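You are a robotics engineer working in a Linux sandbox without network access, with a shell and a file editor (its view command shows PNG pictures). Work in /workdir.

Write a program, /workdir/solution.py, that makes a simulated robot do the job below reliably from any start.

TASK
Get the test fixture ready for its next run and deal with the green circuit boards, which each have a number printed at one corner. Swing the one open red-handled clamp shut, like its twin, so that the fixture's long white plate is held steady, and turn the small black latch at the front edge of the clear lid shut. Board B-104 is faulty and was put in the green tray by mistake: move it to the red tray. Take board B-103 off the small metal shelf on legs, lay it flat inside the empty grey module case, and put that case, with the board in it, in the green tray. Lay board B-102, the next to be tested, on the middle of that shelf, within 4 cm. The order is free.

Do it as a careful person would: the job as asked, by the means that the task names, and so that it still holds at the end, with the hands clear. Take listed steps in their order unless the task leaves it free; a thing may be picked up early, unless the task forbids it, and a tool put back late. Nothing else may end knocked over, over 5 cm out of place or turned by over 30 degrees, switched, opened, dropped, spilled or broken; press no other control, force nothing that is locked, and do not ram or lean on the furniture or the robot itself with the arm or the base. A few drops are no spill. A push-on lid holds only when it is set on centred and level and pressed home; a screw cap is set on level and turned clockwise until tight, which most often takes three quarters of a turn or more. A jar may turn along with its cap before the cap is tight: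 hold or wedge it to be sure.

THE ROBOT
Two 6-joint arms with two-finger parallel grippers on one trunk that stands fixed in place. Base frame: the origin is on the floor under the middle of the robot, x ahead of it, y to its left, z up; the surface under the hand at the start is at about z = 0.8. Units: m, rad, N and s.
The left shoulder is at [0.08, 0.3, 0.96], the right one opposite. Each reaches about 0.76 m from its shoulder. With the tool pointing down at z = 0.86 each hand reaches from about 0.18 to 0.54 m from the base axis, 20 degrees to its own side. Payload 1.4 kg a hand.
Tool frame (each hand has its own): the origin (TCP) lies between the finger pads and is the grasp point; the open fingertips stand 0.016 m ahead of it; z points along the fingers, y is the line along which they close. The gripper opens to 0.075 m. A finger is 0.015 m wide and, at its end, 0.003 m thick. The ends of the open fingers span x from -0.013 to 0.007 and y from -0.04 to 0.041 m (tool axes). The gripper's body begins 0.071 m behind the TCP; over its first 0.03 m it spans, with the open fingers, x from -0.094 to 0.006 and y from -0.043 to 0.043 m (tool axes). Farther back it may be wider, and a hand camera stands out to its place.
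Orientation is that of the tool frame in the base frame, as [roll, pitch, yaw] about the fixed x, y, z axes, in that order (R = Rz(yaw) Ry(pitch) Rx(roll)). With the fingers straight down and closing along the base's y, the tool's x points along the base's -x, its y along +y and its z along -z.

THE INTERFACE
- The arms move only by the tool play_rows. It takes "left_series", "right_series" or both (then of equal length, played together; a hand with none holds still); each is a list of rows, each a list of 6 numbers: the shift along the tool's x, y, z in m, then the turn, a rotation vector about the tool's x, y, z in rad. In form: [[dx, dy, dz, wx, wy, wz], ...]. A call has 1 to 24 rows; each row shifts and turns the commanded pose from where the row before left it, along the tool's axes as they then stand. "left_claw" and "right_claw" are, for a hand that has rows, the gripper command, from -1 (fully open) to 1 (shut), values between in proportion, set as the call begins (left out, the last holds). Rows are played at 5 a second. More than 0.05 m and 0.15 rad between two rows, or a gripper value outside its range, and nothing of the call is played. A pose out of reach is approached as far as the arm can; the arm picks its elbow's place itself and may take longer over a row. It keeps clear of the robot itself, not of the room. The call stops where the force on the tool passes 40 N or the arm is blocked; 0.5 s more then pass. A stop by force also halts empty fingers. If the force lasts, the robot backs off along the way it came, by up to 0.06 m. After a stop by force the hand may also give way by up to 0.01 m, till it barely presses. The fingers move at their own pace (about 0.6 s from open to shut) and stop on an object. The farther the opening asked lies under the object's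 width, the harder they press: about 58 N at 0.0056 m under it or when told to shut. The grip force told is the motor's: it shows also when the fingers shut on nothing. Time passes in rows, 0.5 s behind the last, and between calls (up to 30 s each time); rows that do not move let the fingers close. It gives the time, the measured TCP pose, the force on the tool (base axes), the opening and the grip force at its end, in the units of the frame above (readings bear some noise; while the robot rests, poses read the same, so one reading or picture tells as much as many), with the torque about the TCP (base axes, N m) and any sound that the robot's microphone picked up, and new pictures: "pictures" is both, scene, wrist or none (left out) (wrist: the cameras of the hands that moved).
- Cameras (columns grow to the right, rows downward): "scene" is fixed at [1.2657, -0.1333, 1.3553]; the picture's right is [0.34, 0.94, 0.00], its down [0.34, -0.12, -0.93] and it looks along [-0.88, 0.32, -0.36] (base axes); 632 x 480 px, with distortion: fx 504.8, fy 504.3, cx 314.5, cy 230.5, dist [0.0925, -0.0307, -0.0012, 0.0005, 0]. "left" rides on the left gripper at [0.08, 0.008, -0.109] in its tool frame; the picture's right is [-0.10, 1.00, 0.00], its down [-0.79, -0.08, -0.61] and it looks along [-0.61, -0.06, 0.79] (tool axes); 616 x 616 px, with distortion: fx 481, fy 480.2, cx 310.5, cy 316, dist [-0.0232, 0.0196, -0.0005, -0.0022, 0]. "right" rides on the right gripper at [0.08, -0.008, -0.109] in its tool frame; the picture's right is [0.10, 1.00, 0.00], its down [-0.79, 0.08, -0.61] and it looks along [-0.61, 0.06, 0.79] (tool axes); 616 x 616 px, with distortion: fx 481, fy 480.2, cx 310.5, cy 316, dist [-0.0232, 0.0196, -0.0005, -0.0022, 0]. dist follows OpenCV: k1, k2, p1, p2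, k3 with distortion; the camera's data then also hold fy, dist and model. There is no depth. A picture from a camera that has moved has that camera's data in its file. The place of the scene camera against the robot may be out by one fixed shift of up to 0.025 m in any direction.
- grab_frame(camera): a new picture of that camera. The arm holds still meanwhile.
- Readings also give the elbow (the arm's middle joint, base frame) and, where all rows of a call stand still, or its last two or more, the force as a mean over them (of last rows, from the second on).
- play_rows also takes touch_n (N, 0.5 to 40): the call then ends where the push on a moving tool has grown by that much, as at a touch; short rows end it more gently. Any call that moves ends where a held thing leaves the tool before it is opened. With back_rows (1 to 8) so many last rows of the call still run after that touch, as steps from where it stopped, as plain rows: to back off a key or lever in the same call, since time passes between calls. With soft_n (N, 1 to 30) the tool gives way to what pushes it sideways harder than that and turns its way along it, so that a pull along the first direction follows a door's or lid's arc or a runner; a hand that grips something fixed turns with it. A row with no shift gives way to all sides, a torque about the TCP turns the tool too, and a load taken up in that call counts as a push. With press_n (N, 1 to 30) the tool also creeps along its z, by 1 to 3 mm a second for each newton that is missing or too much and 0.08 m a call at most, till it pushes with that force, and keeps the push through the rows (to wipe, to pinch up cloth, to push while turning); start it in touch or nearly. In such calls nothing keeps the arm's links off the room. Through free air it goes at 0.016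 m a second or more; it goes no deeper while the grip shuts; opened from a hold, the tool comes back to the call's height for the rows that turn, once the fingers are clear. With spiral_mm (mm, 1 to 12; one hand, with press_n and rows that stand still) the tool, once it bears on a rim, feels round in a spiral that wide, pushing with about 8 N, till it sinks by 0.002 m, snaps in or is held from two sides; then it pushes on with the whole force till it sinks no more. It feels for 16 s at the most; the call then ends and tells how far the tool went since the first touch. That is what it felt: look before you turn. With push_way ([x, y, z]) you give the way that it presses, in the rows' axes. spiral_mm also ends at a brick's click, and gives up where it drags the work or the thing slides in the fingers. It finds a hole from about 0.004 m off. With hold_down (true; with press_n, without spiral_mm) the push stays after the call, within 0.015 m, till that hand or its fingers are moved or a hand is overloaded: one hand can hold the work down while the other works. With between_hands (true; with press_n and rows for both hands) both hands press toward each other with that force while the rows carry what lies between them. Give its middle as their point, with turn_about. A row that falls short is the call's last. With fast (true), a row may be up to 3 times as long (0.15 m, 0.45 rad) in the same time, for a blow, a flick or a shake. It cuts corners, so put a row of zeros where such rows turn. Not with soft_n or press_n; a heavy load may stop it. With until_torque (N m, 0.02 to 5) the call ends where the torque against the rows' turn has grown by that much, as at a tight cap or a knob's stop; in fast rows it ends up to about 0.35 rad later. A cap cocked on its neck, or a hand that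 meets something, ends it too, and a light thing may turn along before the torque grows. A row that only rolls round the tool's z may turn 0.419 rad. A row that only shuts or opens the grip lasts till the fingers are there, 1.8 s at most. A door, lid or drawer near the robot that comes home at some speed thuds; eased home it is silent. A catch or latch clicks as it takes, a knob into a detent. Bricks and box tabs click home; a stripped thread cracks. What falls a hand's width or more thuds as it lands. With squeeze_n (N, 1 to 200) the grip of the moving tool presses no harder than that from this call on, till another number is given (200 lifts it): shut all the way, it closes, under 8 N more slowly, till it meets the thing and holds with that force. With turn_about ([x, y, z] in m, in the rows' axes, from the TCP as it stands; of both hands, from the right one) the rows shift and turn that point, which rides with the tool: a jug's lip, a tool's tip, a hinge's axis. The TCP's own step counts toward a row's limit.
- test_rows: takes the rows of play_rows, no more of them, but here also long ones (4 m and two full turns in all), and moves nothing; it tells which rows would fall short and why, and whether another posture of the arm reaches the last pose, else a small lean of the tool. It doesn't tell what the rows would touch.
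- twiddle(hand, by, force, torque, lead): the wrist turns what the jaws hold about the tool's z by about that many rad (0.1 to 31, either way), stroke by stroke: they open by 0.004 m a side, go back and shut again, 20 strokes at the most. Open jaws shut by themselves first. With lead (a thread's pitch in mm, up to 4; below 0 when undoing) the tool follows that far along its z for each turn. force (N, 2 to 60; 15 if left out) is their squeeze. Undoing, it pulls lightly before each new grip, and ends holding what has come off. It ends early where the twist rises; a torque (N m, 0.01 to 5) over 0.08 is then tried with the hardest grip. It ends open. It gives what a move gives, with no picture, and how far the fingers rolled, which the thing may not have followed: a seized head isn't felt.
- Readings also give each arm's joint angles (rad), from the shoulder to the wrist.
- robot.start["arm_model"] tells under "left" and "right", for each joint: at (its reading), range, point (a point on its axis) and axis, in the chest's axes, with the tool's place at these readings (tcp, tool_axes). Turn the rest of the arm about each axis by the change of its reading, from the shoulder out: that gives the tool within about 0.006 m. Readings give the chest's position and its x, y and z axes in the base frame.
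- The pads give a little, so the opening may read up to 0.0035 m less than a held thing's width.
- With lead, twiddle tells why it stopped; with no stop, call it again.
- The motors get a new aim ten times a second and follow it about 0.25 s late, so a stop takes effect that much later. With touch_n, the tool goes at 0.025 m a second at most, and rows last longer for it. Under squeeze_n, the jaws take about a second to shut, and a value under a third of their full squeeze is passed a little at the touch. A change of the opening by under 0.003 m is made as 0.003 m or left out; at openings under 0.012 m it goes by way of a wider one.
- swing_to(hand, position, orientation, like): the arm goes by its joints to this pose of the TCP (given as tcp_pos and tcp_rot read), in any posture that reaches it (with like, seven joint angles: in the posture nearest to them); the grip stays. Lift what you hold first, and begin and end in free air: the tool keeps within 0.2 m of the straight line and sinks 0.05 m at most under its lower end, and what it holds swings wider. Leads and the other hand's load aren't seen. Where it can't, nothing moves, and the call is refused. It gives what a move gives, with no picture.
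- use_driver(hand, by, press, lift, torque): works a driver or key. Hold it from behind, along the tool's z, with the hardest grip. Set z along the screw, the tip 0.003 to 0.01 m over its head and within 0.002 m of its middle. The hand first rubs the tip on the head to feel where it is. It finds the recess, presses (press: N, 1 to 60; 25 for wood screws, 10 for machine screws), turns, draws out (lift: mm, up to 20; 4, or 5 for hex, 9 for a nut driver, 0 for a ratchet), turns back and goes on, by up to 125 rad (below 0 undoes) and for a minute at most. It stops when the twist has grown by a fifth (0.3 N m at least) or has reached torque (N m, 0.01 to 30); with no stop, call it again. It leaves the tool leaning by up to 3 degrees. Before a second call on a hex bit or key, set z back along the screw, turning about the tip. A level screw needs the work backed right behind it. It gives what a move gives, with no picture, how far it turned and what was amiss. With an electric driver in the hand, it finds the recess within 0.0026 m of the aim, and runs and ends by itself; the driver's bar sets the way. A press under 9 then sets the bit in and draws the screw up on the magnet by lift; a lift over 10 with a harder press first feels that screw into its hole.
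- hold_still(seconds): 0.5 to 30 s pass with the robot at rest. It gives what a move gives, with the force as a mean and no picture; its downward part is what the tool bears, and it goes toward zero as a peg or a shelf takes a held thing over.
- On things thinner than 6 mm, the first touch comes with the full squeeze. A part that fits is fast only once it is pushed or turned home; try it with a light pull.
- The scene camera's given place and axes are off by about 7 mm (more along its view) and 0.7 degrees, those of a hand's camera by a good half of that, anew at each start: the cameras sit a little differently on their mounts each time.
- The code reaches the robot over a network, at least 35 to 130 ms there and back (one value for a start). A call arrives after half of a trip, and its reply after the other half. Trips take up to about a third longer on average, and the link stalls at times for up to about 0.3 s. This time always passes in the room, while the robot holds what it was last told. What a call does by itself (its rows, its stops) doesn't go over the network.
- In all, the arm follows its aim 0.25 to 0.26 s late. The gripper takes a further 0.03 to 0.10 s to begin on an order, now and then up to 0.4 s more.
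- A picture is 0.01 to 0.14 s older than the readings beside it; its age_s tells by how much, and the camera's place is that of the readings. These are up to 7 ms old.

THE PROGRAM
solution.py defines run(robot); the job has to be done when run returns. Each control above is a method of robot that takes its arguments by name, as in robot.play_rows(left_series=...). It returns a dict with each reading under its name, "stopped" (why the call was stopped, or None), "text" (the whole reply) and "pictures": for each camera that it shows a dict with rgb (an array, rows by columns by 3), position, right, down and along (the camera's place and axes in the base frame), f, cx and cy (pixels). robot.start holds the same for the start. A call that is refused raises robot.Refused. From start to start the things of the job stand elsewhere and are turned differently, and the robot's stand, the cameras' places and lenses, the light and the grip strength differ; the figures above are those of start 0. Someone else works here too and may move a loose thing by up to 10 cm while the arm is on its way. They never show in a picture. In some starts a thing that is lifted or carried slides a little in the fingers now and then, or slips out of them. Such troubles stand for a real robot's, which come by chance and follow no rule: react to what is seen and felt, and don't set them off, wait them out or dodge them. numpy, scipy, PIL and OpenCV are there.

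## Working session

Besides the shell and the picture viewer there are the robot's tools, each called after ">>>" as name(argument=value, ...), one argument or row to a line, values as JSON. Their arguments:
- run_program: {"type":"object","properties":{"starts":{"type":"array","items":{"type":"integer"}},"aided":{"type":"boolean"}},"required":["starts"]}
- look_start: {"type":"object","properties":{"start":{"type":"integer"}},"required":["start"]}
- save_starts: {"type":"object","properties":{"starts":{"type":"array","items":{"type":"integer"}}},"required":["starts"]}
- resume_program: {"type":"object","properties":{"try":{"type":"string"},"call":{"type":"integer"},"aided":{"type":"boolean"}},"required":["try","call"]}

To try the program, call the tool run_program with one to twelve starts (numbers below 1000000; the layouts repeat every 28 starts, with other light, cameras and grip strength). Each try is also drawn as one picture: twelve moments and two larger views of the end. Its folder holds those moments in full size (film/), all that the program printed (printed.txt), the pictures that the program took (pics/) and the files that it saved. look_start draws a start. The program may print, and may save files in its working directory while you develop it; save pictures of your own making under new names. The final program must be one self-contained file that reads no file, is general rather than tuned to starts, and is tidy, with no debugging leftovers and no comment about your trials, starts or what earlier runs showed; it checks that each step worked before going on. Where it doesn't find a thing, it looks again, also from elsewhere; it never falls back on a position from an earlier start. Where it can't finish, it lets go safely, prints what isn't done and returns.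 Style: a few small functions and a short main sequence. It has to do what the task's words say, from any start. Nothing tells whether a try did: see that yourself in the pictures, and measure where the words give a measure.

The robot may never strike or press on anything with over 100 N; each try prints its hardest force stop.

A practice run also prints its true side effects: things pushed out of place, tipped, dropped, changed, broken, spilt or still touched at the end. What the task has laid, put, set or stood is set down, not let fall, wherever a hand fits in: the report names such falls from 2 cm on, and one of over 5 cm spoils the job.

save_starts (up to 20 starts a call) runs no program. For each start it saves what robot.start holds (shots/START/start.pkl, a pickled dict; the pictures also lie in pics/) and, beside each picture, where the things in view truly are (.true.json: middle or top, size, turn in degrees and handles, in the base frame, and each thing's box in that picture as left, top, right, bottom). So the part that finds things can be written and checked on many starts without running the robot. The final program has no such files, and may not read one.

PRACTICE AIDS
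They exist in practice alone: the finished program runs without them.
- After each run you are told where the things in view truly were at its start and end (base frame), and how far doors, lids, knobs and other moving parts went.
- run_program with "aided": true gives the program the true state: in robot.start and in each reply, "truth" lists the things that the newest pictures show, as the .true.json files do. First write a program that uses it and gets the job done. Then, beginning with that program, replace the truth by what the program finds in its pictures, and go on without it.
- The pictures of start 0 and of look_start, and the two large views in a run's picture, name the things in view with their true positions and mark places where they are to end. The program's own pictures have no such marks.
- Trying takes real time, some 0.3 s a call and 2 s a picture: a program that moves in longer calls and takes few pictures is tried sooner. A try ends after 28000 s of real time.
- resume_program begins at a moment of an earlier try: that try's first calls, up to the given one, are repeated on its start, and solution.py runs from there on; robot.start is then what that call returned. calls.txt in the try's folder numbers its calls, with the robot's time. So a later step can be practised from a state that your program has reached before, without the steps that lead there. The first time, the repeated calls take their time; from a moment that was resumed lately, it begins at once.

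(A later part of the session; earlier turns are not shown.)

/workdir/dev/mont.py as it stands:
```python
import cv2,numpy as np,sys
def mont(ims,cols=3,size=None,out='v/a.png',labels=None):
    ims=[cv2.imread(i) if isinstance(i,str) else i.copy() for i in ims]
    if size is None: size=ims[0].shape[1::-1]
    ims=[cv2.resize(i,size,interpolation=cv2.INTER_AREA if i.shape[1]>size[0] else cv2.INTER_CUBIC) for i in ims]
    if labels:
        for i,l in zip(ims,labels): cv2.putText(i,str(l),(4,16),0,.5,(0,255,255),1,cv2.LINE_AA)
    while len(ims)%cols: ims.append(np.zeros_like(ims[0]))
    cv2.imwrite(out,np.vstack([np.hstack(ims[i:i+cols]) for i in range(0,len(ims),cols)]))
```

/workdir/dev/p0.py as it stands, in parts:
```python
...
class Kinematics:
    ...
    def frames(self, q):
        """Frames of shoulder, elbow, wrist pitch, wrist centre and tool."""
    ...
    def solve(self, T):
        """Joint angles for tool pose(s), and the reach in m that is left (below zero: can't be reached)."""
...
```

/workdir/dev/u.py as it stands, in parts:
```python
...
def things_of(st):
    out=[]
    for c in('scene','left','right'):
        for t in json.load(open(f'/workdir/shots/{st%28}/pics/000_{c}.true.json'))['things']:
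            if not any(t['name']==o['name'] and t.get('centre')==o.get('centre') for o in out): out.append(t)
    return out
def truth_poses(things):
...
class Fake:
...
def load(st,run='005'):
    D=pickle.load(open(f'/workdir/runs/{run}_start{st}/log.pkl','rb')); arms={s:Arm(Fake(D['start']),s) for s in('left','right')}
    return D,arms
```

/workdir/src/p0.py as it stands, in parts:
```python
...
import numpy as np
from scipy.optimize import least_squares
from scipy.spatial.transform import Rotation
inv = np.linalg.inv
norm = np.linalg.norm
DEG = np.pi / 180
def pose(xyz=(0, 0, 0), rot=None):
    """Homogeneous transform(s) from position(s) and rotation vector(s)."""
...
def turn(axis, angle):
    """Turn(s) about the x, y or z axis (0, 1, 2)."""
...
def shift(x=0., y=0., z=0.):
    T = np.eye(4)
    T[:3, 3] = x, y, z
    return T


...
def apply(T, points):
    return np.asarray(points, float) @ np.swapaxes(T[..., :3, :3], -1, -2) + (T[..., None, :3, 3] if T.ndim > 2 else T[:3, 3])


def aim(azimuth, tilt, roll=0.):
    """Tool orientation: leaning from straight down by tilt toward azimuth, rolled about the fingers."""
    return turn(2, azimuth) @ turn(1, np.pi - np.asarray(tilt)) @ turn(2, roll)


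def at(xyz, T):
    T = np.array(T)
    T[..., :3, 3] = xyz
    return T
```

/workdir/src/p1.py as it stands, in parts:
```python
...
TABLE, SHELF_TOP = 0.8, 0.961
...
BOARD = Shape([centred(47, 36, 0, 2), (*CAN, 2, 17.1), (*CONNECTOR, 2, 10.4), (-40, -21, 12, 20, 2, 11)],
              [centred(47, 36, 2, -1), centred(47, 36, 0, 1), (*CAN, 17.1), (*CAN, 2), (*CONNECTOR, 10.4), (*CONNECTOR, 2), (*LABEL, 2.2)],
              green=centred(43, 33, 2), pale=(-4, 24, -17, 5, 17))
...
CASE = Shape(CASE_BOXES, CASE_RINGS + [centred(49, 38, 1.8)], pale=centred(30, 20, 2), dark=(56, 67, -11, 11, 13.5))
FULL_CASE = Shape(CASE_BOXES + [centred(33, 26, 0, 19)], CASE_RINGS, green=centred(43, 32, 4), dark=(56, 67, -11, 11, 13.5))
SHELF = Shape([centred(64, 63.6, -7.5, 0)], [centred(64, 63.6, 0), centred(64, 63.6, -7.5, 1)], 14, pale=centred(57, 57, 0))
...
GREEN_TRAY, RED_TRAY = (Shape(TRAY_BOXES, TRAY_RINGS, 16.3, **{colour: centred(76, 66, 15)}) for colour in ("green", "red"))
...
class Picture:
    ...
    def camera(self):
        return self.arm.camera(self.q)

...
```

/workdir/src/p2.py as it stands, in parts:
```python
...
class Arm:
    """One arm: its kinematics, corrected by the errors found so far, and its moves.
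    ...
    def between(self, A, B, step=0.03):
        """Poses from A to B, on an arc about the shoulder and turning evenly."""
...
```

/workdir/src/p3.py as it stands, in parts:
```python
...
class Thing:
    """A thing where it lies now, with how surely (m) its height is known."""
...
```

```bash
cd /workdir; cat > dev/t19.py <<'EOF'
from u import *
ims=[];lab=[]
for st in (4,1,2,3):
    D,arms=load(st)
    for l in D['log']:
        if l['tag'] in('lid latch','console-side clamp lever'): ims.append(l['data']['rgb'][:330,:,::-1]); lab.append(f"{st} {l['side']} {l['tag']}")
print(lab)
mont(ims[:12],3,labels=lab)
EOF
./py dev/t19.py; cat shots/0/pics/000_scene.true.json | python3 -c "
import json,sys
for t in json.load(sys.stdin)['things']:
    if 'latch' in t['name'] or 'clamp' in t['name'] or 'board' in t['name'] or 'case' in t['name']: print(t)"; cat runs/005_start4/printed.txt | head -50
```

```text
['4 left lid latch', '4 left console-side clamp lever', '4 right lid latch', '1 left console-side clamp lever', '1 right lid latch', '2 left console-side clamp lever', '2 right lid latch', '3 left console-side clamp lever', '3 right lid latch', '3 right console-side clamp lever']
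{'name': 'console-side clamp lever', 'centre': [0.78, 0.391, 0.932], 'handles': [[0.78, 0.406, 0.941]], 'moves': 'turns', 'axis': [-1.0, 0.0, 0.0], 'pivot': [0.78, 0.346, 0.9], 'now': 58.0, 'shut_open': [0.0, 58.0], 'box': [509, 322, 567, 372]}
{'name': 'lid latch', 'centre': [0.677, -0.066, 0.936], 'handles': [[0.677, -0.073, 0.94]], 'moves': 'turns', 'axis': [0.0, 0.0, 1.0], 'pivot': [0.678, -0.065, 0.891], 'now': 90.0, 'shut_open': [0.0, 90.0], 'box': [207, 353, 242, 367]}
{'name': 'circuit board', 'centre': [0.4, -0.03, 0.813], 'size': [0.094, 0.072, 0.018], 'yaw': 90.0, 'tilt': 0, 'foot_top_z': [0.804, 0.822], 'box': [194, 317, 248, 347]}
{'name': 'circuit board', 'centre': [0.605, 0.225, 0.97], 'size': [0.094, 0.072, 0.018], 'yaw': -19.0, 'tilt': 0, 'foot_top_z': [0.961, 0.979], 'box': [364, 269, 416, 301]}
{'name': 'grey module case', 'centre': [0.417, 0.193, 0.807], 'size': [0.082, 0.121, 0.015], 'yaw': -50.0, 'tilt': 0, 'foot_top_z': [0.8, 0.815], 'box': [295, 296, 353, 333]}
{'name': 'circuit board', 'centre': [0.279, 0.175, 0.809], 'size': [0.094, 0.072, 0.018], 'yaw': 115.0, 'tilt': 0, 'foot_top_z': [0.8, 0.818], 'box': [275, 277, 326, 301]}
{'name': 'grey case cover', 'centre': [0.55, -0.285, 0.806], 'size': [0.082, 0.104, 0.012], 'yaw': 94.0, 'tilt': 0, 'foot_top_z': [0.8, 0.812], 'box': [36, 385, 100, 433]}
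```

View /workdir/v/a.png

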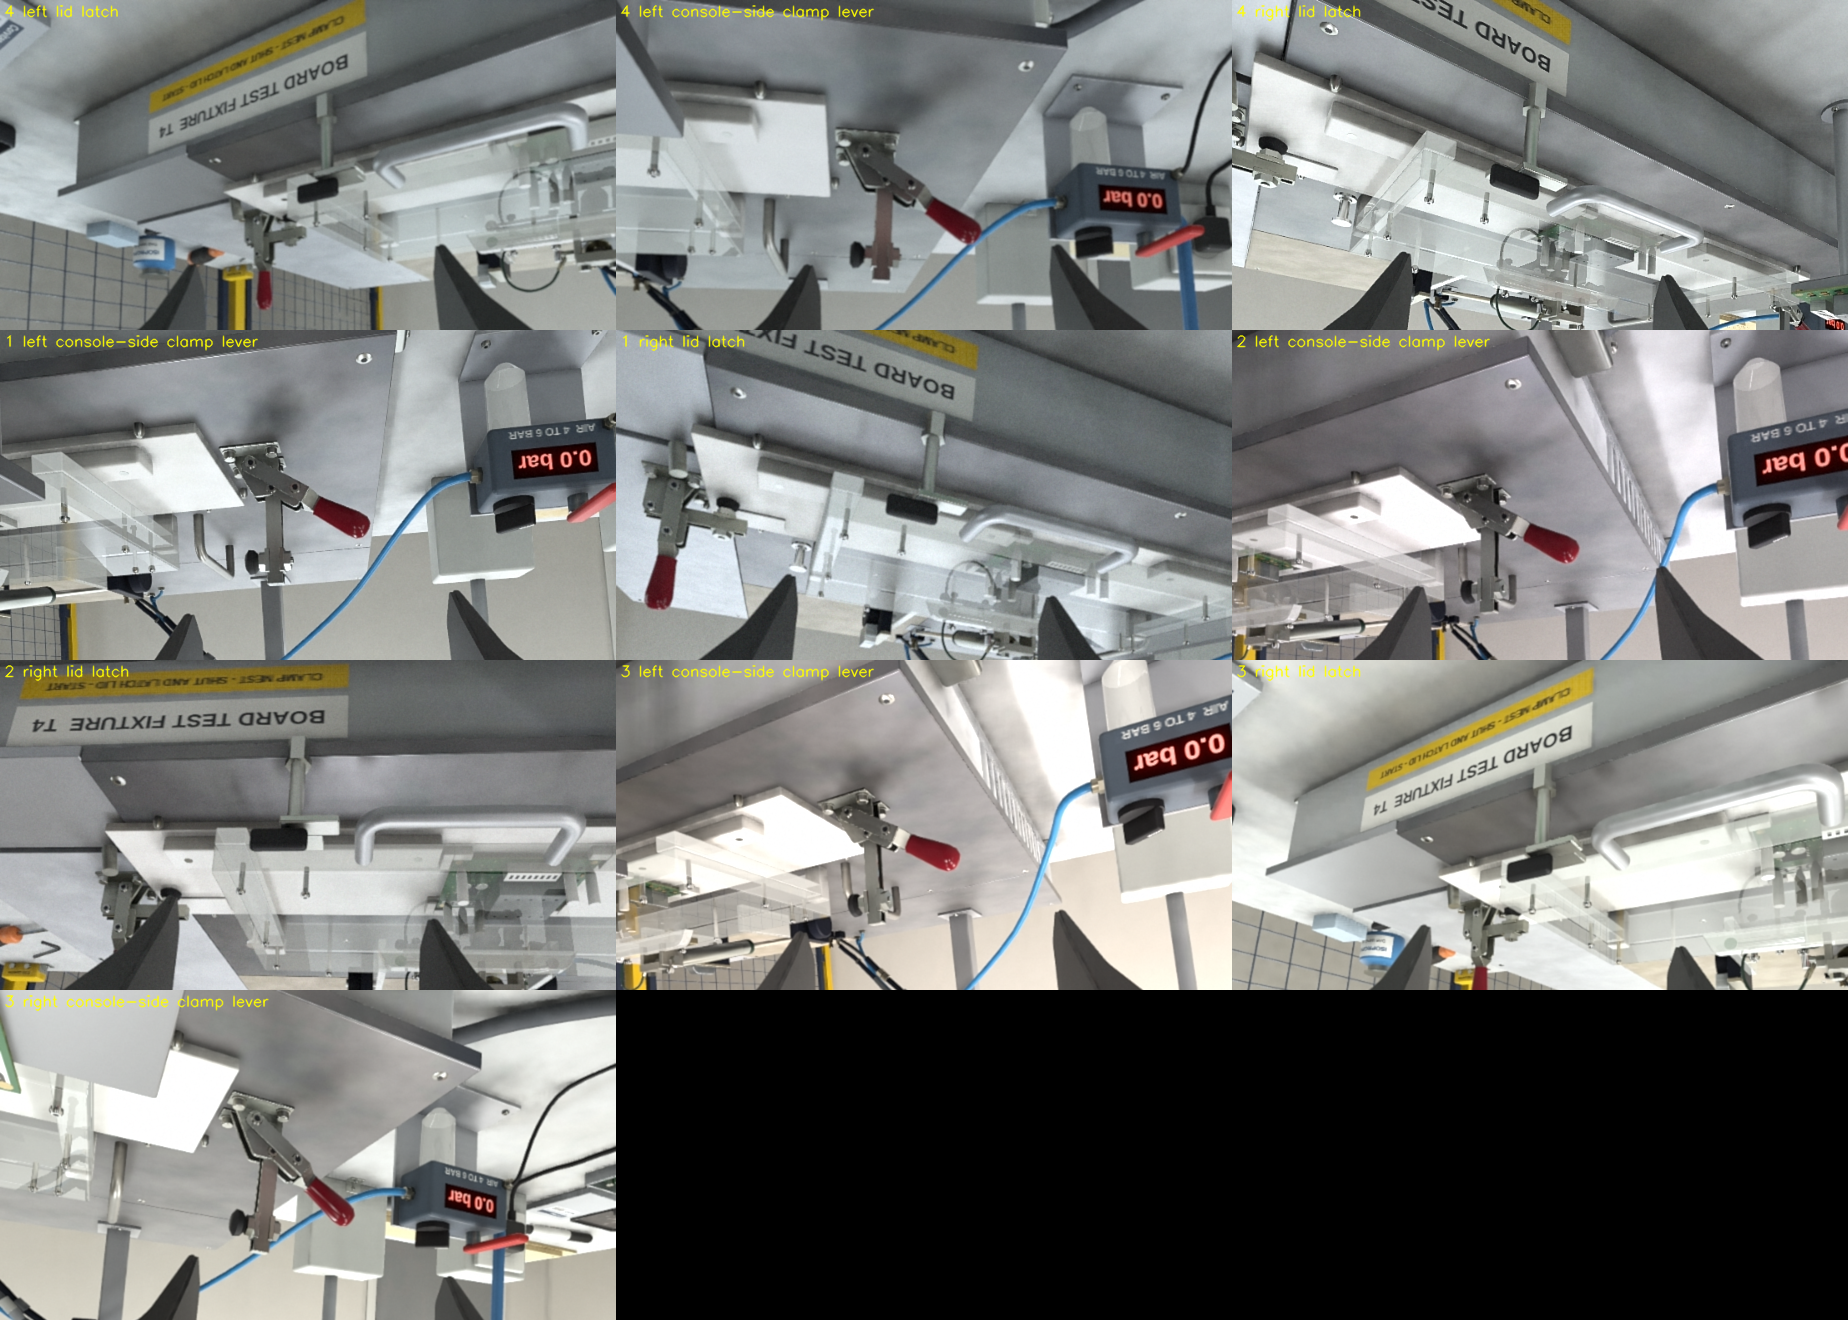

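```bash
cd /workdir; cat > src/p4.py <<'EOF'
from p3 import *

ROOM = [(-500, 2000, -2000, 2000, 0, 800), (-200, 145, -700, 700, 800, 858), (-30, 90, -50, 50, 800, 1700),
        (0, 125, 240, 360, 800, 1010), (0, 125, -360, -240, 800, 1010)]
UNEXPLORED = [(480, 2000, -2000, 2000, 800, 1000), (0, 2000, -2000, 2000, 800, 900)]
STATION = [(-64, 64, -64, 64, -30, 0), *[(x - 8, x + 8, y - 8, y + 8, -161, 0) for x in (-48, 48) for y in (-48, 48)],
           (85, 400, -640, 218, -161, -81), (100, 300, -414, 108, -161, -31), (82, 120, -259, -149, -81, -11),
           (170, 400, -344, 41, -81, 39), (-88, 33, 129, 211, -161, -137), (-100, 30, 241, 341, -161, -126),
           (-105, -75, 265, 295, -161, -76), (-120, 75, 361, 680, -161, -96), (-105, -55, 395, 445, -161, -71),
           (35, 70, 361, 680, -161, 0), (200, 290, 311, 420, -161, 9), (-50, 150, 680, 850, -161, 200),
           (-95, 15, -555, -445, -161, -147), (-70, 110, -800, -620, -161, -135)]
MARGIN = 0.012


def hand_spheres(arm, gap):
    """Spheres (x, y, z, radius in mm) that cover the fingers, the gripper and its camera."""
    fingers = [(x, side * (500 * gap + y), z, 0) for side in (-1, 1) for z in (16, 12, 8, 4, 0, -5, -12, -20, -30, -45)
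               for x in np.linspace(6, np.interp(z, (-60, -30, 16), (-94, -40, -6)), 3) for y in (0, np.interp(z, (-60, 16), (25, 3)))]
    plate = [(x, y * (500 * gap + 14), -72, 19) for x in np.linspace(-84, -4, 4) for y in np.linspace(-1, 1, 5)]
    return fingers + plate + [(-44, 0, z, 37) for z in (-105, -135, -165)] + [(*1000 * arm.mount[:3, 3], 24), (50, 0, -109, 18), (15, 0, -109, 25)]


def arm_spheres(arm, q, gap):
    """Centres and radii of spheres that cover the arm from the elbow on, at joint readings q."""
    elbow, pitch, wrist, tool = arm.frames(q)
    parts = [(elbow, [(0, 0, z, 48) for z in np.linspace(0, 1000 * arm.length[2], 7)]), (pitch, [(0, 0, 0, 55)]),
             (wrist, [(x, 0, 0, 42) for x in (0, -40, -72)]), (tool, hand_spheres(arm, gap))]
    centres = np.concatenate([apply(frame, np.array(spheres)[:, :3] / 1000) for frame, spheres in parts], -2)
    return centres, np.concatenate([np.array(spheres)[:, 3] / 1000 for _, spheres in parts])


class Obstacles:
    """Groups of boxes, each group in a frame of its own."""

    def __init__(self, groups):
        self.groups = [(inv(frame), np.array(boxes, np.float32).reshape(-1, 3, 2)) for frame, boxes in groups]

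    def distance(self, points):
        """From each point to the nearest box; below zero inside one."""
        nearest = np.full(points.shape[:-1], 1, np.float32)
        for frame, boxes in self.groups:
            local = (frame[:3, :3] @ points.reshape(-1, 3).T + frame[:3, 3:]).astype(np.float32)
            for box in boxes:
                out = np.maximum(box[:, :1] - local, local - box[:, 1:])
                distance = np.sqrt((np.maximum(out, 0) ** 2).sum(0)) + np.minimum(out.max(0), 0)
                nearest = np.minimum(nearest, distance.reshape(nearest.shape))
        return nearest

    def room(self, arm, poses, gap, load=None):
        """How far the arm and its load stay from everything at each tool pose; -1 where it doesn't reach."""
        q, reach = arm.solve(poses)
        room, reached = np.full(reach.shape, -1.), reach > 0.001
        if reached.any():
            centres, radii = arm_spheres(arm, q[reached], gap)
            room[reached] = (self.distance(centres) - radii).min(-1)
            if load:
                room[reached] = np.minimum(room[reached], self.distance(apply(poses[reached] @ load.pose, load.shape.ends[:, 0])).min(-1))
        return room


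def bearing(arm, point):
    return np.arctan2(point[..., 1] - arm.base[1], point[..., 0] - arm.base[0])


def waypoints(arm, T):
    """Poses drawn back and raised from T; a load stays as level as it is."""
    radial = bearing(arm, T[:3, 3])
    turns = [T, turn(2, radial - np.arctan2(-T[0, 1], T[1, 1])) @ T] + ([] if arm.held else [aim(radial, 0.3), aim(radial, 0.8)])
    return [at(T[:3, 3] + (-back * np.cos(radial), -back * np.sin(radial), up), R)
            for R in turns for back in (-0.06, 0, 0.05, 0.11, 0.2) for up in (0, 0.03, 0.07, 0.13, 0.2)]


def route(arm, goal, obstacles):
    """The legs of a free way to the goal, or None; a load is carried low."""
    def room(poses):
        return obstacles.room(arm, poses, arm.gap, arm.held)

    def free(poses):
        allowed = room(ends) - 0.002 + 0.2 * norm(poses[:, None, :3, 3] - ends[:, :3, 3], axis=2)
        return (room(poses) > np.clip(allowed.min(1), -0.5, MARGIN)).all()

    ends = np.array([arm.tool(), goal])
    nodes = np.array(waypoints(arm, ends[0]) + waypoints(arm, goal))
    nodes = np.concatenate([ends, nodes[room(nodes) > MARGIN]])
    features = np.c_[nodes[:, :3, 3], 0.05 * arm.solve(nodes)[0]]
    height = (nodes[:, 2, 3] - TABLE) * (10 if arm.held else 0)
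    cost, checked = norm(features[:, None] - features, axis=2) * (1 + height[:, None] + height) + 0.05, set()
    for _ in range(600):
        length, after = dijkstra(cost, indices=1, return_predecessors=True)
        if np.isinf(length[0]):
            break
        stops = [0]
        while stops[-1] != 1:
            stops.append(after[stops[-1]])
        for leg in set(zip(stops, stops[1:])) - checked:
            checked.add(leg)
            if not free(arm.between(*nodes[list(leg)], 0.015)):
                cost[leg] = cost[leg[::-1]] = np.inf
        if np.isfinite(cost[stops[:-1], stops[1:]]).all():
            return nodes[stops[1:]]
EOF
sed -i 's/^from scipy.optimize import least_squares/from scipy.optimize import least_squares\nfrom scipy.sparse.csgraph import dijkstra/' src/p0.py
cat > dev/t20.py <<'EOF'
from u import *
from p4 import *
D,arms=load(4); a=arms['left']; print(np.array(a.length)*1000,a.hand[:3,3]*1000,a.base,a.mount[:3,3]*1000)
for st in range(28):
    P=truth_poses(things_of(st)); S=P.get('shelf')
    T=things_of(st); names={}
    for t in T:
        c=t.get('centre',t.get('top'))
        if c and c[0]<.62 and c[2]<1.1 and t['name'] not in('circuit board','pass tray','green tray','reject tray','red tray','grey module case','pick-off shelf') and 'button' not in t['name']:
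            print(st,t['name'],np.array(c[:2])-S[:2,3],t.get('size')) if st in(0,2,3,1) else None
    print(st,{k:(v[:2,3].round(2).tolist(),round(np.arctan2(v[1,0],v[0,0])/DEG)) for k,v in P.items()})
EOF
./py dev/t20.py
```

```text
[ 20.   263.95 252.21  74.05] [ 44.    -0.03 166.29] [0.06 0.3  0.96] [  80.04    7.6  -109.38]
0 grey case cover [-0.04 -0.5 ] [0.082, 0.104, 0.012]
0 electronics module [-0.03  0.17] [0.082, 0.121, 0.02]
0 module cover [-0.02  0.17] [0.082, 0.104, 0.012]
0 programming plug [-0.09  0.28] [0.022, 0.014, 0.037]
0 {'B-104': ([0.4, -0.03], 90), 'B-103': ([0.6, 0.22], -19), 'case': ([0.41, 0.19], 40), 'B-102': ([0.28, 0.18], 115), 'shelf': ([0.59, 0.22], 0), 'red tray': ([0.32, 0.4], 108), 'green tray': ([0.4, -0.03], 180)}
1 programming plug [-0.09  0.28] [0.022, 0.014, 0.037]
1 electronics module [-0.03  0.17] [0.082, 0.121, 0.02]
1 {'B-104': ([0.45, -0.18], 90), 'B-103': ([0.63, 0.06], 5), 'case': ([0.47, 0.02], -171), 'B-102': ([0.32, 0.0], 12), 'shelf': ([0.64, 0.06], 0), 'red tray': ([0.38, 0.28], -26), 'green tray': ([0.45, -0.18], 180)}
2 programming plug [-0.09  0.28] [0.022, 0.014, 0.037]
2 module cover [-0.27  0.58] [0.082, 0.104, 0.012]
2 electronics module [-0.28  0.58] [0.082, 0.121, 0.02]
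2 {'B-104': ([0.4, -0.33], 90), 'B-103': ([0.62, -0.08], 2), 'case': ([0.42, -0.11], -112), 'B-102': ([0.27, -0.14], -166), 'shelf': ([0.59, -0.08], 0), 'green tray': ([0.4, -0.33], 180)}
3 module cover [-0.27  0.58] [0.082, 0.104, 0.012]
3 electronics module [-0.28  0.58] [0.082, 0.121, 0.02]
3 tester mode dial [-0.02  0.48] None
3 {'B-104': ([0.4, -0.43], 90), 'B-103': ([0.62, -0.2], 179), 'case': ([0.42, -0.22], 62), 'B-102': ([0.26, -0.23], -57), 'shelf': ([0.59, -0.18], 0), 'green tray': ([0.4, -0.43], 180)}
4 {'B-104': ([0.4, -0.03], 90), 'B-103': ([0.62, 0.19], -99), 'case': ([0.4, 0.17], 1), 'B-102': ([0.24, 0.15], 51), 'shelf': ([0.59, 0.22], 0), 'red tray': ([0.34, 0.39], 9)}
5 {'B-104': ([0.4, -0.13], 90), 'B-103': ([0.6, 0.1], 43), 'case': ([0.41, 0.06], -23), 'B-102': ([0.25, 0.06], 160), 'shelf': ([0.59, 0.12], 0), 'red tray': ([0.34, 0.35], 116), 'green tray': ([0.4, -0.13], 180)}
6 {'B-104': ([0.4, -0.13], 90), 'B-103': ([0.6, 0.12], 156), 'case': ([0.44, 0.08], 86), 'B-102': ([0.31, 0.03], 130), 'shelf': ([0.59, 0.12], 0), 'red tray': ([0.35, 0.27], -80), 'green tray': ([0.4, -0.13], 180)}
7 {'B-104': ([0.4, -0.23], 90), 'B-103': ([0.61, -0.0], -17), 'case': ([0.42, -0.03], 58), 'B-102': ([0.26, -0.05], -78), 'shelf': ([0.59, 0.02], 0), 'green tray': ([0.4, -0.23], 180), 'red tray': ([0.32, 0.21], -83)}
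8 {'B-104': ([0.45, -0.18], 90), 'B-103': ([0.66, 0.08], 108), 'case': ([0.5, -0.0], -145), 'B-102': ([0.32, -0.0], -44), 'shelf': ([0.64, 0.06], 0), 'red tray': ([0.39, 0.27], 140), 'green tray': ([0.45, -0.18], 180)}
9 {'B-104': ([0.4, -0.08], 90), 'B-103': ([0.58, 0.15], -63), 'case': ([0.43, 0.08], -18), 'B-102': ([0.25, 0.11], -93), 'shelf': ([0.59, 0.16], 0), 'red tray': ([0.32, 0.4], 124), 'green tray': ([0.4, -0.08], 180)}
10 {'B-104': ([0.45, -0.18], 90), 'B-103': ([0.66, 0.05], 69), 'case': ([0.48, 0.05], -107), 'B-102': ([0.3, 0.03], 26), 'shelf': ([0.64, 0.06], 0), 'red tray': ([0.42, 0.28], 86), 'green tray': ([0.45, -0.18], 180)}
11 {'B-104': ([0.4, -0.23], 90), 'B-103': ([0.61, 0.02], -132), 'case': ([0.4, -0.07], 24), 'B-102': ([0.24, -0.05], 130), 'shelf': ([0.59, 0.02], 0), 'green tray': ([0.4, -0.23], 180), 'red tray': ([0.27, 0.12], -170)}
12 {'B-104': ([0.4, -0.23], 90), 'B-103': ([0.58, 0.04], -98), 'case': ([0.41, 0.04], -166), 'B-102': ([0.26, -0.04], -128), 'shelf': ([0.59, 0.02], 0), 'green tray': ([0.4, -0.23], 180), 'red tray': ([0.35, 0.22], -74)}
13 {'B-104': ([0.4, -0.33], 90), 'B-103': ([0.61, -0.11], 154), 'case': ([0.45, -0.11], 157), 'B-102': ([0.25, -0.13], -16), 'shelf': ([0.59, -0.08], 0), 'green tray': ([0.4, -0.33], 180)}
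14 {'B-104': ([0.4, -0.13], 90), 'B-103': ([0.62, 0.1], 94), 'case': ([0.45, 0.11], -161), 'B-102': ([0.24, 0.06], 115), 'shelf': ([0.59, 0.12], 0), 'red tray': ([0.36, 0.29], 154), 'green tray': ([0.4, -0.13], 180)}
15 {'B-104': ([0.4, -0.03], 90), 'B-103': ([0.61, 0.22], -91), 'case': ([0.41, 0.13], 39), 'B-102': ([0.27, 0.16], 117), 'shelf': ([0.59, 0.22], 0), 'red tray': ([0.36, 0.34], -166)}
16 {'B-104': ([0.4, -0.03], 90), 'B-103': ([0.6, 0.22], 138), 'case': ([0.43, 0.17], 27), 'B-102': ([0.3, 0.16], 97), 'shelf': ([0.59, 0.22], 0), 'red tray': ([0.38, 0.41], -109)}
17 {'B-104': ([0.4, -0.23], 90), 'B-103': ([0.61, 0.0], 81), 'case': ([0.42, -0.05], 1), 'B-102': ([0.25, -0.06], -166), 'shelf': ([0.59, 0.02], 0), 'green tray': ([0.4, -0.23], 180), 'red tray': ([0.28, 0.11], 73)}
18 {'B-104': ([0.45, -0.18], 90), 'B-103': ([0.63, 0.06], 51), 'case': ([0.47, 0.04], -50), 'B-102': ([0.32, 0.02], 70), 'shelf': ([0.64, 0.06], 0), 'red tray': ([0.37, 0.29], -131), 'green tray': ([0.45, -0.18], 180)}
19 {'B-104': ([0.45, -0.18], 90), 'B-103': ([0.66, 0.09], 167), 'case': ([0.47, 0.03], -38), 'B-102': ([0.3, 0.06], 93), 'shelf': ([0.64, 0.06], 0), 'red tray': ([0.4, 0.23], -117), 'green tray': ([0.45, -0.18], 180)}
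20 {'B-104': ([0.4, -0.33], 90), 'B-103': ([0.57, -0.06], 128), 'case': ([0.42, -0.16], 28), 'B-102': ([0.28, -0.14], -101), 'shelf': ([0.59, -0.08], 0), 'green tray': ([0.4, -0.33], 180)}
21 {'B-104': ([0.4, -0.03], 90), 'B-103': ([0.58, 0.2], -34), 'case': ([0.42, 0.13], 42), 'B-102': ([0.25, 0.17], 52), 'shelf': ([0.59, 0.22], 0), 'red tray': ([0.34, 0.38], -74)}
22 {'B-104': ([0.4, -0.03], 90), 'B-103': ([0.57, 0.22], -171), 'case': ([0.43, 0.16], 44), 'B-102': ([0.29, 0.15], -3), 'shelf': ([0.59, 0.22], 0), 'red tray': ([0.31, 0.41], 138), 'green tray': ([0.4, -0.03], 180)}
23 {'B-104': ([0.4, -0.33], 90), 'B-103': ([0.58, -0.09], 38), 'case': ([0.4, -0.14], -8), 'B-102': ([0.27, -0.16], -72), 'shelf': ([0.59, -0.08], 0), 'green tray': ([0.4, -0.33], 180), 'red tray': ([0.31, 0.04], -108)}
24 {'B-104': ([0.4, -0.23], 90), 'B-103': ([0.61, 0.04], -180), 'case': ([0.44, -0.05], -71), 'B-102': ([0.29, -0.06], 145), 'shelf': ([0.59, 0.02], 0), 'green tray': ([0.4, -0.23], 180), 'red tray': ([0.36, 0.12], 11)}
25 {'B-104': ([0.4, -0.23], 90), 'B-103': ([0.61, 0.03], -79), 'case': ([0.4, -0.04], 94), 'B-102': ([0.26, -0.04], 131), 'shelf': ([0.59, 0.02], 0), 'green tray': ([0.4, -0.23], 180), 'red tray': ([0.34, 0.19], 6)}
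26 {'B-104': ([0.45, -0.18], 90), 'B-103': ([0.61, 0.04], 92), 'case': ([0.47, 0.03], -63), 'B-102': ([0.32, -0.03], 153), 'shelf': ([0.64, 0.06], 0), 'red tray': ([0.37, 0.22], -102), 'green tray': ([0.45, -0.18], 180)}
27 {'B-104': ([0.4, -0.03], 90), 'B-103': ([0.6, 0.24], -67), 'case': ([0.41, 0.15], 62), 'B-102': ([0.28, 0.2], 98), 'shelf': ([0.59, 0.22], 0), 'red tray': ([0.35, 0.38], -111)}
```

```bash
cd /workdir; cat > src/p6.py <<'EOF'
from p5 import *

Grip = namedtuple("Grip", "pose width cost")
BOARD_GRIPS = [(10, -3, 5.5, 90, 45.8, 0), (5, 3.2, 4.2, 0, 58.2, 1)]
CASE_GRIPS = [(61, 0, 3, 0, 26, 0), (-50.6, 0, 6, 90, 3.2, 0.5)]
YAWS = turn(2, np.arange(0, 360, 15) * DEG)


def grips(shape):
    """Ways to hold the shape, from rows of: fingertips' x, y, z (mm), azimuth (degrees), width (mm), cost."""
    return [Grip(shift(x / 1000, y / 1000, z / 1000 + 0.006 * abs(np.sin(tilt))) @ aim(azimuth * DEG + flip, tilt) @ shift(z=-0.016),
                 width / 1000, cost + (tilt / 0.6) ** 2)
            for x, y, z, azimuth, width, cost in (BOARD_GRIPS if shape is BOARD else CASE_GRIPS)
            for flip in (0, np.pi) for tilt in np.arange(-20, 61, 10) * DEG]


def opening(grip):
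    return grip.width + 0.014


def hover(T):
    return shift(z=0.03) @ T @ shift(z=-0.02)


def effort(arm, poses, gap, obstacles):
    """How awkward each tool pose is, coming from above; infinite where the hand can't get there."""
    reach = np.minimum(arm.solve(poses)[1], arm.solve(hover(poses))[1])
    cost, fine = np.full(reach.shape, np.inf), reach > 0.003
    fine[fine] = obstacles.room(arm, poses[fine], gap) > 0.001
    room = obstacles.room(arm, hover(poses[fine]), gap)
    cost[fine] = np.where(room > 0.004, 0.02 / reach[fine] + 0.01 / np.clip(room, 0.004, 0.03), np.inf)
    return cost


def efforts(world, shape, places, without=None):
    """The effort for each arm, grip and place of the shape."""
    return np.array([[effort(arm, places @ grip.pose, opening(grip), obstacles) + grip.cost / 2 for grip in grips(shape)]
                     for arm, obstacles in ((arm, world.obstacles(arm, without)) for arm in world.arms)])


def spots(world, name):
    """Free places on the table, near both arms, to put a thing down for a while."""
    shape = world.things[name].shape
    taken = Obstacles([(thing.pose, np.c_[thing.shape.boxes.min((0, 2)), thing.shape.boxes.max((0, 2))])
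                       for other, thing in world.things.items() if other != name] + [(world.things["shelf"].pose, np.divide(STATION, 1000))])
    places = np.array([shift(x, y, TABLE) @ yaw for x in np.arange(0.24, 0.45, 0.04) for y in np.arange(-0.32, 0.33, 0.04) for yaw in YAWS[::2]])
    return places[taken.distance(apply(places, shape.ends[:, 0])).min(1) > 0.015]


def plan(world, name, goals):
    """The arm and grip for the next move of a thing, and the spots to go by if it can't go straight to a goal."""
    thing = world.things[name]
    start, end = efforts(world, thing.shape, thing.pose[None])[..., 0], efforts(world, thing.shape, goals, name).min(-1)
    cost, between = start + end, None
    plan.dbg = [cost.min()]  #DEV
    if cost.min() > 6:
        places = spots(world, name)
        middle = efforts(world, thing.shape, places, name)
        onward = (middle + end[..., None]).min((0, 1))
        relay = start[..., None] + middle + onward + 1
        plan.dbg.append((len(places), relay.min()))  #DEV
        if relay.min() < cost.min():
            cost, between = relay.min(-1), places[onward <= onward[relay.min((0, 1)).argmin()] + 0.5]
    arm, grip = np.unravel_index(cost.argmin(), cost.shape)
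    return (world.arms[arm], grips(thing.shape)[grip], between) if np.isfinite(cost.min()) else None
EOF
cat > src/p5.py <<'EOF'
from p4 import *


def polar(arm, inward, r, z, tilt):
    azimuth = -np.sign(arm.base[1]) * inward * DEG
    return at((arm.base[0] + r * np.cos(azimuth), arm.base[1] + r * np.sin(azimuth), z), aim(azimuth, tilt * DEG))


def home(arm):
    return polar(arm, -35, 0.2, 1.03, 15)


class World:
    def __init__(self, robot):
        self.arms, self.things, self.sightings = [Arm(robot, side) for side in ("left", "right")], {}, []

    def obstacles(self, arm, without=None):
        """All that the arm must keep clear of; the other arm is taken to be at home."""
        other, = (other for other in self.arms if other is not arm)
        station = (self.things["shelf"].pose, STATION) if "shelf" in self.things else (np.eye(4), UNEXPLORED)
        parked = pose(other.base, (0, 0, bearing(other, home(other)[:3, 3]))), [(-130, 290, -70, 70, 40, 400)]
        return Obstacles([(frame, np.divide(boxes, 1000)) for frame, boxes in ((np.eye(4), ROOM), station, parked)]
                         + [(thing.pose, thing.shape.boxes) for name, thing in self.things.items() if name != without])
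EOF
cat > dev/t21.py <<'EOF'
from u import *
from p6 import *
from multiprocessing import Pool
D,_=load(4)
def world_of(st):
    P=truth_poses(things_of(st)); w=World(Fake(D['start'])); S=P['shelf']
    P.setdefault('green tray',S@shift(-.19,-.245,-.161)); P.setdefault('red tray',S@shift(-.24,.2,-.161))
    for n,T in P.items(): w.things[n]=Thing({'case':CASE,'shelf':SHELF,'red tray':RED_TRAY,'green tray':GREEN_TRAY}.get(n,BOARD),T)
    for a in w.arms: a.q=a.solve(home(a))[0]
    return w
def job(st):
    w=world_of(st); out=[f'== {st}']; t0=time.time(); T=w.things
    for name,goals in(('B-104',lambda:T['red tray'].pose@shift(z=.0034)@YAWS),('B-103',lambda:T['case'].pose@shift(z=.0018)@YAWS[::12]),('case',lambda:T['green tray'].pose@shift(z=.0034)@YAWS@shift(-.004)),('B-102',lambda:T['shelf'].pose@YAWS)):
        if name=='case': del T['B-103']; T['case'].shape=FULL_CASE
        for k in range(3):
            p=plan(w,name,goals())
            if not p: out.append(f'{name} NONE'); break
            a,g,b=p; G=goals() if b is None else b
            e=effort(a,G@g.pose,opening(g),w.obstacles(a,name)); Q=G[e.argmin()]
            a.gap=opening(g); r0=route(a,hover(T[name].pose@g.pose),w.obstacles(a)); a.q=a.solve(hover(T[name].pose@g.pose))[0]
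            a.held=Thing(T[name].shape,inv(g.pose)); r1=route(a,hover(Q@g.pose),w.obstacles(a,name)); a.held=None
            T[name].pose=Q; a.q=a.solve(home(a))[0]
            out.append(f"{name} {a.side[0]} w{g.width*1000:.0f} t{np.arccos(-g.pose[2,2])/DEG:.0f} c{plan.dbg[0]:.1f}"+(f" RELAY{plan.dbg[1][1]:.1f}@{Q[:2,3]}" if b is not None else '')+f" r{'X' if r0 is None else len(r0)}{'X' if r1 is None else len(r1)}")
            if b is None: break
    return ' | '.join(out)+f' {time.time()-t0:.0f}s'
if __name__=='__main__':
    for l in Pool(2).imap(job,range(28)): print(l,flush=True)
EOF
./py dev/t21.py
```

```text
== 0 | B-104 l w46 t10 c1.5 r12 | B-103 l w58 t40 cinf RELAY6.2@[ 0.24 -0.12] r12 | B-103 l w46 t10 c1.7 r11 | case l w3 t10 c1.9 r11 | B-102 l w58 t40 c4.1 r22 2s
== 1 | B-104 r w46 t50 c3.7 r11 | B-103 l w58 t50 cinf RELAY9.5@[ 0.24 -0.12] r12 | B-103 l w46 t10 c2.0 r11 | case r w26 t20 c1.5 r11 | B-102 l w46 t50 c4.0 r13 2s
== 2 | B-104 r w46 t20 c1.6 r12 | B-103 r w58 t50 cinf RELAY7.8@[ 0.32 -0.04] r12 | B-103 r w46 t20 c1.5 r11 | case r w26 t20 c1.5 r11 | B-102 r w46 t40 c3.5 r12 2s
== 3 | B-104 r w46 t10 c1.4 r12 | B-103 r w58 t40 cinf RELAY6.9@[0.24 0.16] r12 | B-103 r w46 t10 c2.2 r11 | case r w3 t10 c1.8 r11 | B-102 r w58 t40 c4.3 r12 2s
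== 4 | B-104 l w46 t10 c1.5 r12 | B-103 l w46 t40 c3.2 r12 | case l w3 t10 c1.9 r11 | B-102 l w46 t0 c6.6 RELAY5.0@[0.28 0.24] r11 | B-102 l w46 t40 c3.1 r13 3s
== 5 | B-104 l w46 t30 c2.4 r11 | B-103 l w46 t50 cinf RELAY6.2@[ 0.24 -0.2 ] r12 | B-103 r w46 t20 c1.8 r11 | case r w3 t20 c2.0 r11 | B-102 l w46 t40 c3.0 r13 2s
== 6 | B-104 l w46 t30 c2.4 r11 | B-103 l w58 t40 cinf RELAY6.8@[ 0.24 -0.12] r12 | B-103 l w46 t20 c2.1 r11 | case r w3 t20 c2.2 r11 | B-102 l w46 t40 c3.6 r13 2s
== 7 | B-104 r w46 t30 c2.2 r11 | B-103 l w58 t50 cinf RELAY8.1@[ 0.24 -0.2 ] r12 | B-103 r w46 t10 c1.8 r11 | case r w3 t10 c1.9 r11 | B-102 r w46 t10 cinf RELAY5.7@[ 0.24 -0.08] r11 | B-102 l w46 t50 c3.5 r12 3s
== 8 | B-104 r w46 t50 c3.6 r11 | B-103 NONE | case r w26 t20 c1.5 r11 | B-102 l w46 t50 c4.9 r12 2s
== 9 | B-104 l w46 t20 c1.8 r12 | B-103 l w46 t50 cinf RELAY6.2@[ 0.24 -0.16] r12 | B-103 l w46 t20 c1.9 r11 | case l w3 t10 c2.1 r11 | B-102 l w58 t40 c4.0 r12 2s
== 10 | B-104 l w46 t50 c4.0 r11 | B-103 NONE | case r w26 t20 c1.6 r11 | B-102 l w46 t50 c4.2 r13 2s
== 11 | B-104 r w46 t20 c1.5 r11 | B-103 l w46 t50 cinf RELAY6.1@[ 0.24 -0.2 ] r12 | B-103 r w46 t0 c1.4 r11 | case r w3 t0 c1.8 r11 | B-102 r w46 t0 cinf RELAY5.7@[ 0.24 -0.16] r11 | B-102 l w46 t50 c3.4 r12 3s
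== 12 | B-104 r w46 t40 c2.7 r11 | B-103 l w46 t40 c4.7 r12 | case r w26 t20 c1.5 r11 | B-102 l w58 t50 c4.6 r12 1s
== 13 | B-104 r w46 t20 c1.6 r12 | B-103 r w46 t50 cinf RELAY8.0@[ 0.32 -0.04] r12 | B-103 r w46 t30 c2.2 r11 | case r w26 t20 c1.5 r12 | B-102 r w46 t40 c3.5 r12 2s
== 14 | B-104 l w46 t30 c2.4 r11 | B-103 l w46 t50 cinf RELAY7.4@[ 0.24 -0.2 ] r12 | B-103 l w46 t40 c2.9 r11 | case l w26 t20 c1.5 r11 | B-102 l w58 t40 c4.3 r12 2s
== 15 | B-104 l w46 t10 c1.5 r12 | B-103 l w46 t40 c2.9 r12 | case l w3 t10 c1.9 r11 | B-102 l w58 t40 c4.3 r22 2s
== 16 | B-104 l w46 t10 c1.5 r12 | B-103 l w58 t40 cinf RELAY6.9@[ 0.24 -0.08] r12 | B-103 l w46 t10 c1.6 r11 | case l w3 t10 c1.9 r11 | B-102 l w58 t40 c3.8 r12 2s
== 17 | B-104 r w46 t10 c1.4 r11 | B-103 l w46 t50 c4.2 r12 | case r w3 t10 c1.8 r11 | B-102 r w46 t50 c3.8 r12 1s
== 18 | B-104 r w46 t50 c3.8 r11 | B-103 l w46 t50 c4.5 r12 | case r w3 t20 c2.3 r11 | B-102 l w46 t50 c5.3 r12 1s
== 19 | B-104 r w46 t40 c2.9 r11 | B-103 l w58 t50 cinf RELAY7.8@[ 0.24 -0.2 ] r12 | B-103 r w46 t20 c2.3 r21 | case r w3 t20 c2.2 r11 | B-102 r w46 t10 cinf RELAY6.2@[ 0.24 -0.08] r11 | B-102 l w46 t50 c3.8 r13 4s
== 20 | B-104 r w46 t20 c1.6 r12 | B-103 r w46 t40 c3.3 r13 | case r w3 t0 c1.8 r11 | B-102 r w58 t40 c4.3 r12 1s
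== 21 | B-104 l w46 t10 c1.5 r12 | B-103 l w58 t40 cinf RELAY6.1@[ 0.24 -0.12] r12 | B-103 l w46 t10 c1.7 r11 | case l w3 t10 c1.9 r11 | B-102 l w46 t0 c7.6 RELAY5.0@[0.24 0.16] r11 | B-102 l w46 t40 c2.9 r12 4s
== 22 | B-104 l w46 t10 c1.5 r12 | B-103 l w58 t40 cinf RELAY6.2@[0.44 0.32] r12 | B-103 l w46 t30 c1.9 r11 | case l w3 t10 c1.9 r11 | B-102 l w46 t40 c2.8 r13 3s
== 23 | B-104 r w46 t10 c1.4 r11 | B-103 r w58 t40 cinf RELAY7.2@[ 0.44 -0.04] r12 | B-103 r w46 t10 c2.0 r21 | case r w3 t10 c1.8 r11 | B-102 r w58 t40 c4.5 r12 2s
== 24 | B-104 r w46 t20 c1.7 r11 | B-103 l w58 t50 cinf RELAY8.1@[0.4  0.28] r13 | B-103 l w46 t30 c2.2 r11 | case r w26 t0 c1.6 r11 | B-102 r w46 t50 c4.4 r12 2s
== 25 | B-104 r w46 t30 c2.1 r11 | B-103 r w46 t50 cinf RELAY10.9@[ 0.24 -0.16] r13 | B-103 r w46 t10 c1.4 r11 | case r w3 t10 c1.8 r11 | B-102 l w46 t50 c3.9 r12 2s
== 26 | B-104 r w46 t40 c2.7 r11 | B-103 l w46 t50 cinf RELAY6.7@[ 0.24 -0.2 ] r12 | B-103 r w46 t20 c1.9 r11 | case r w3 t30 c2.4 r11 | B-102 l w46 t50 c3.8 r12 2s
== 27 | B-104 l w46 t10 c1.5 r12 | B-103 l w46 t40 c3.3 r12 | case l w3 t10 c1.9 r11 | B-102 l w58 t40 c3.8 r13 2s
```

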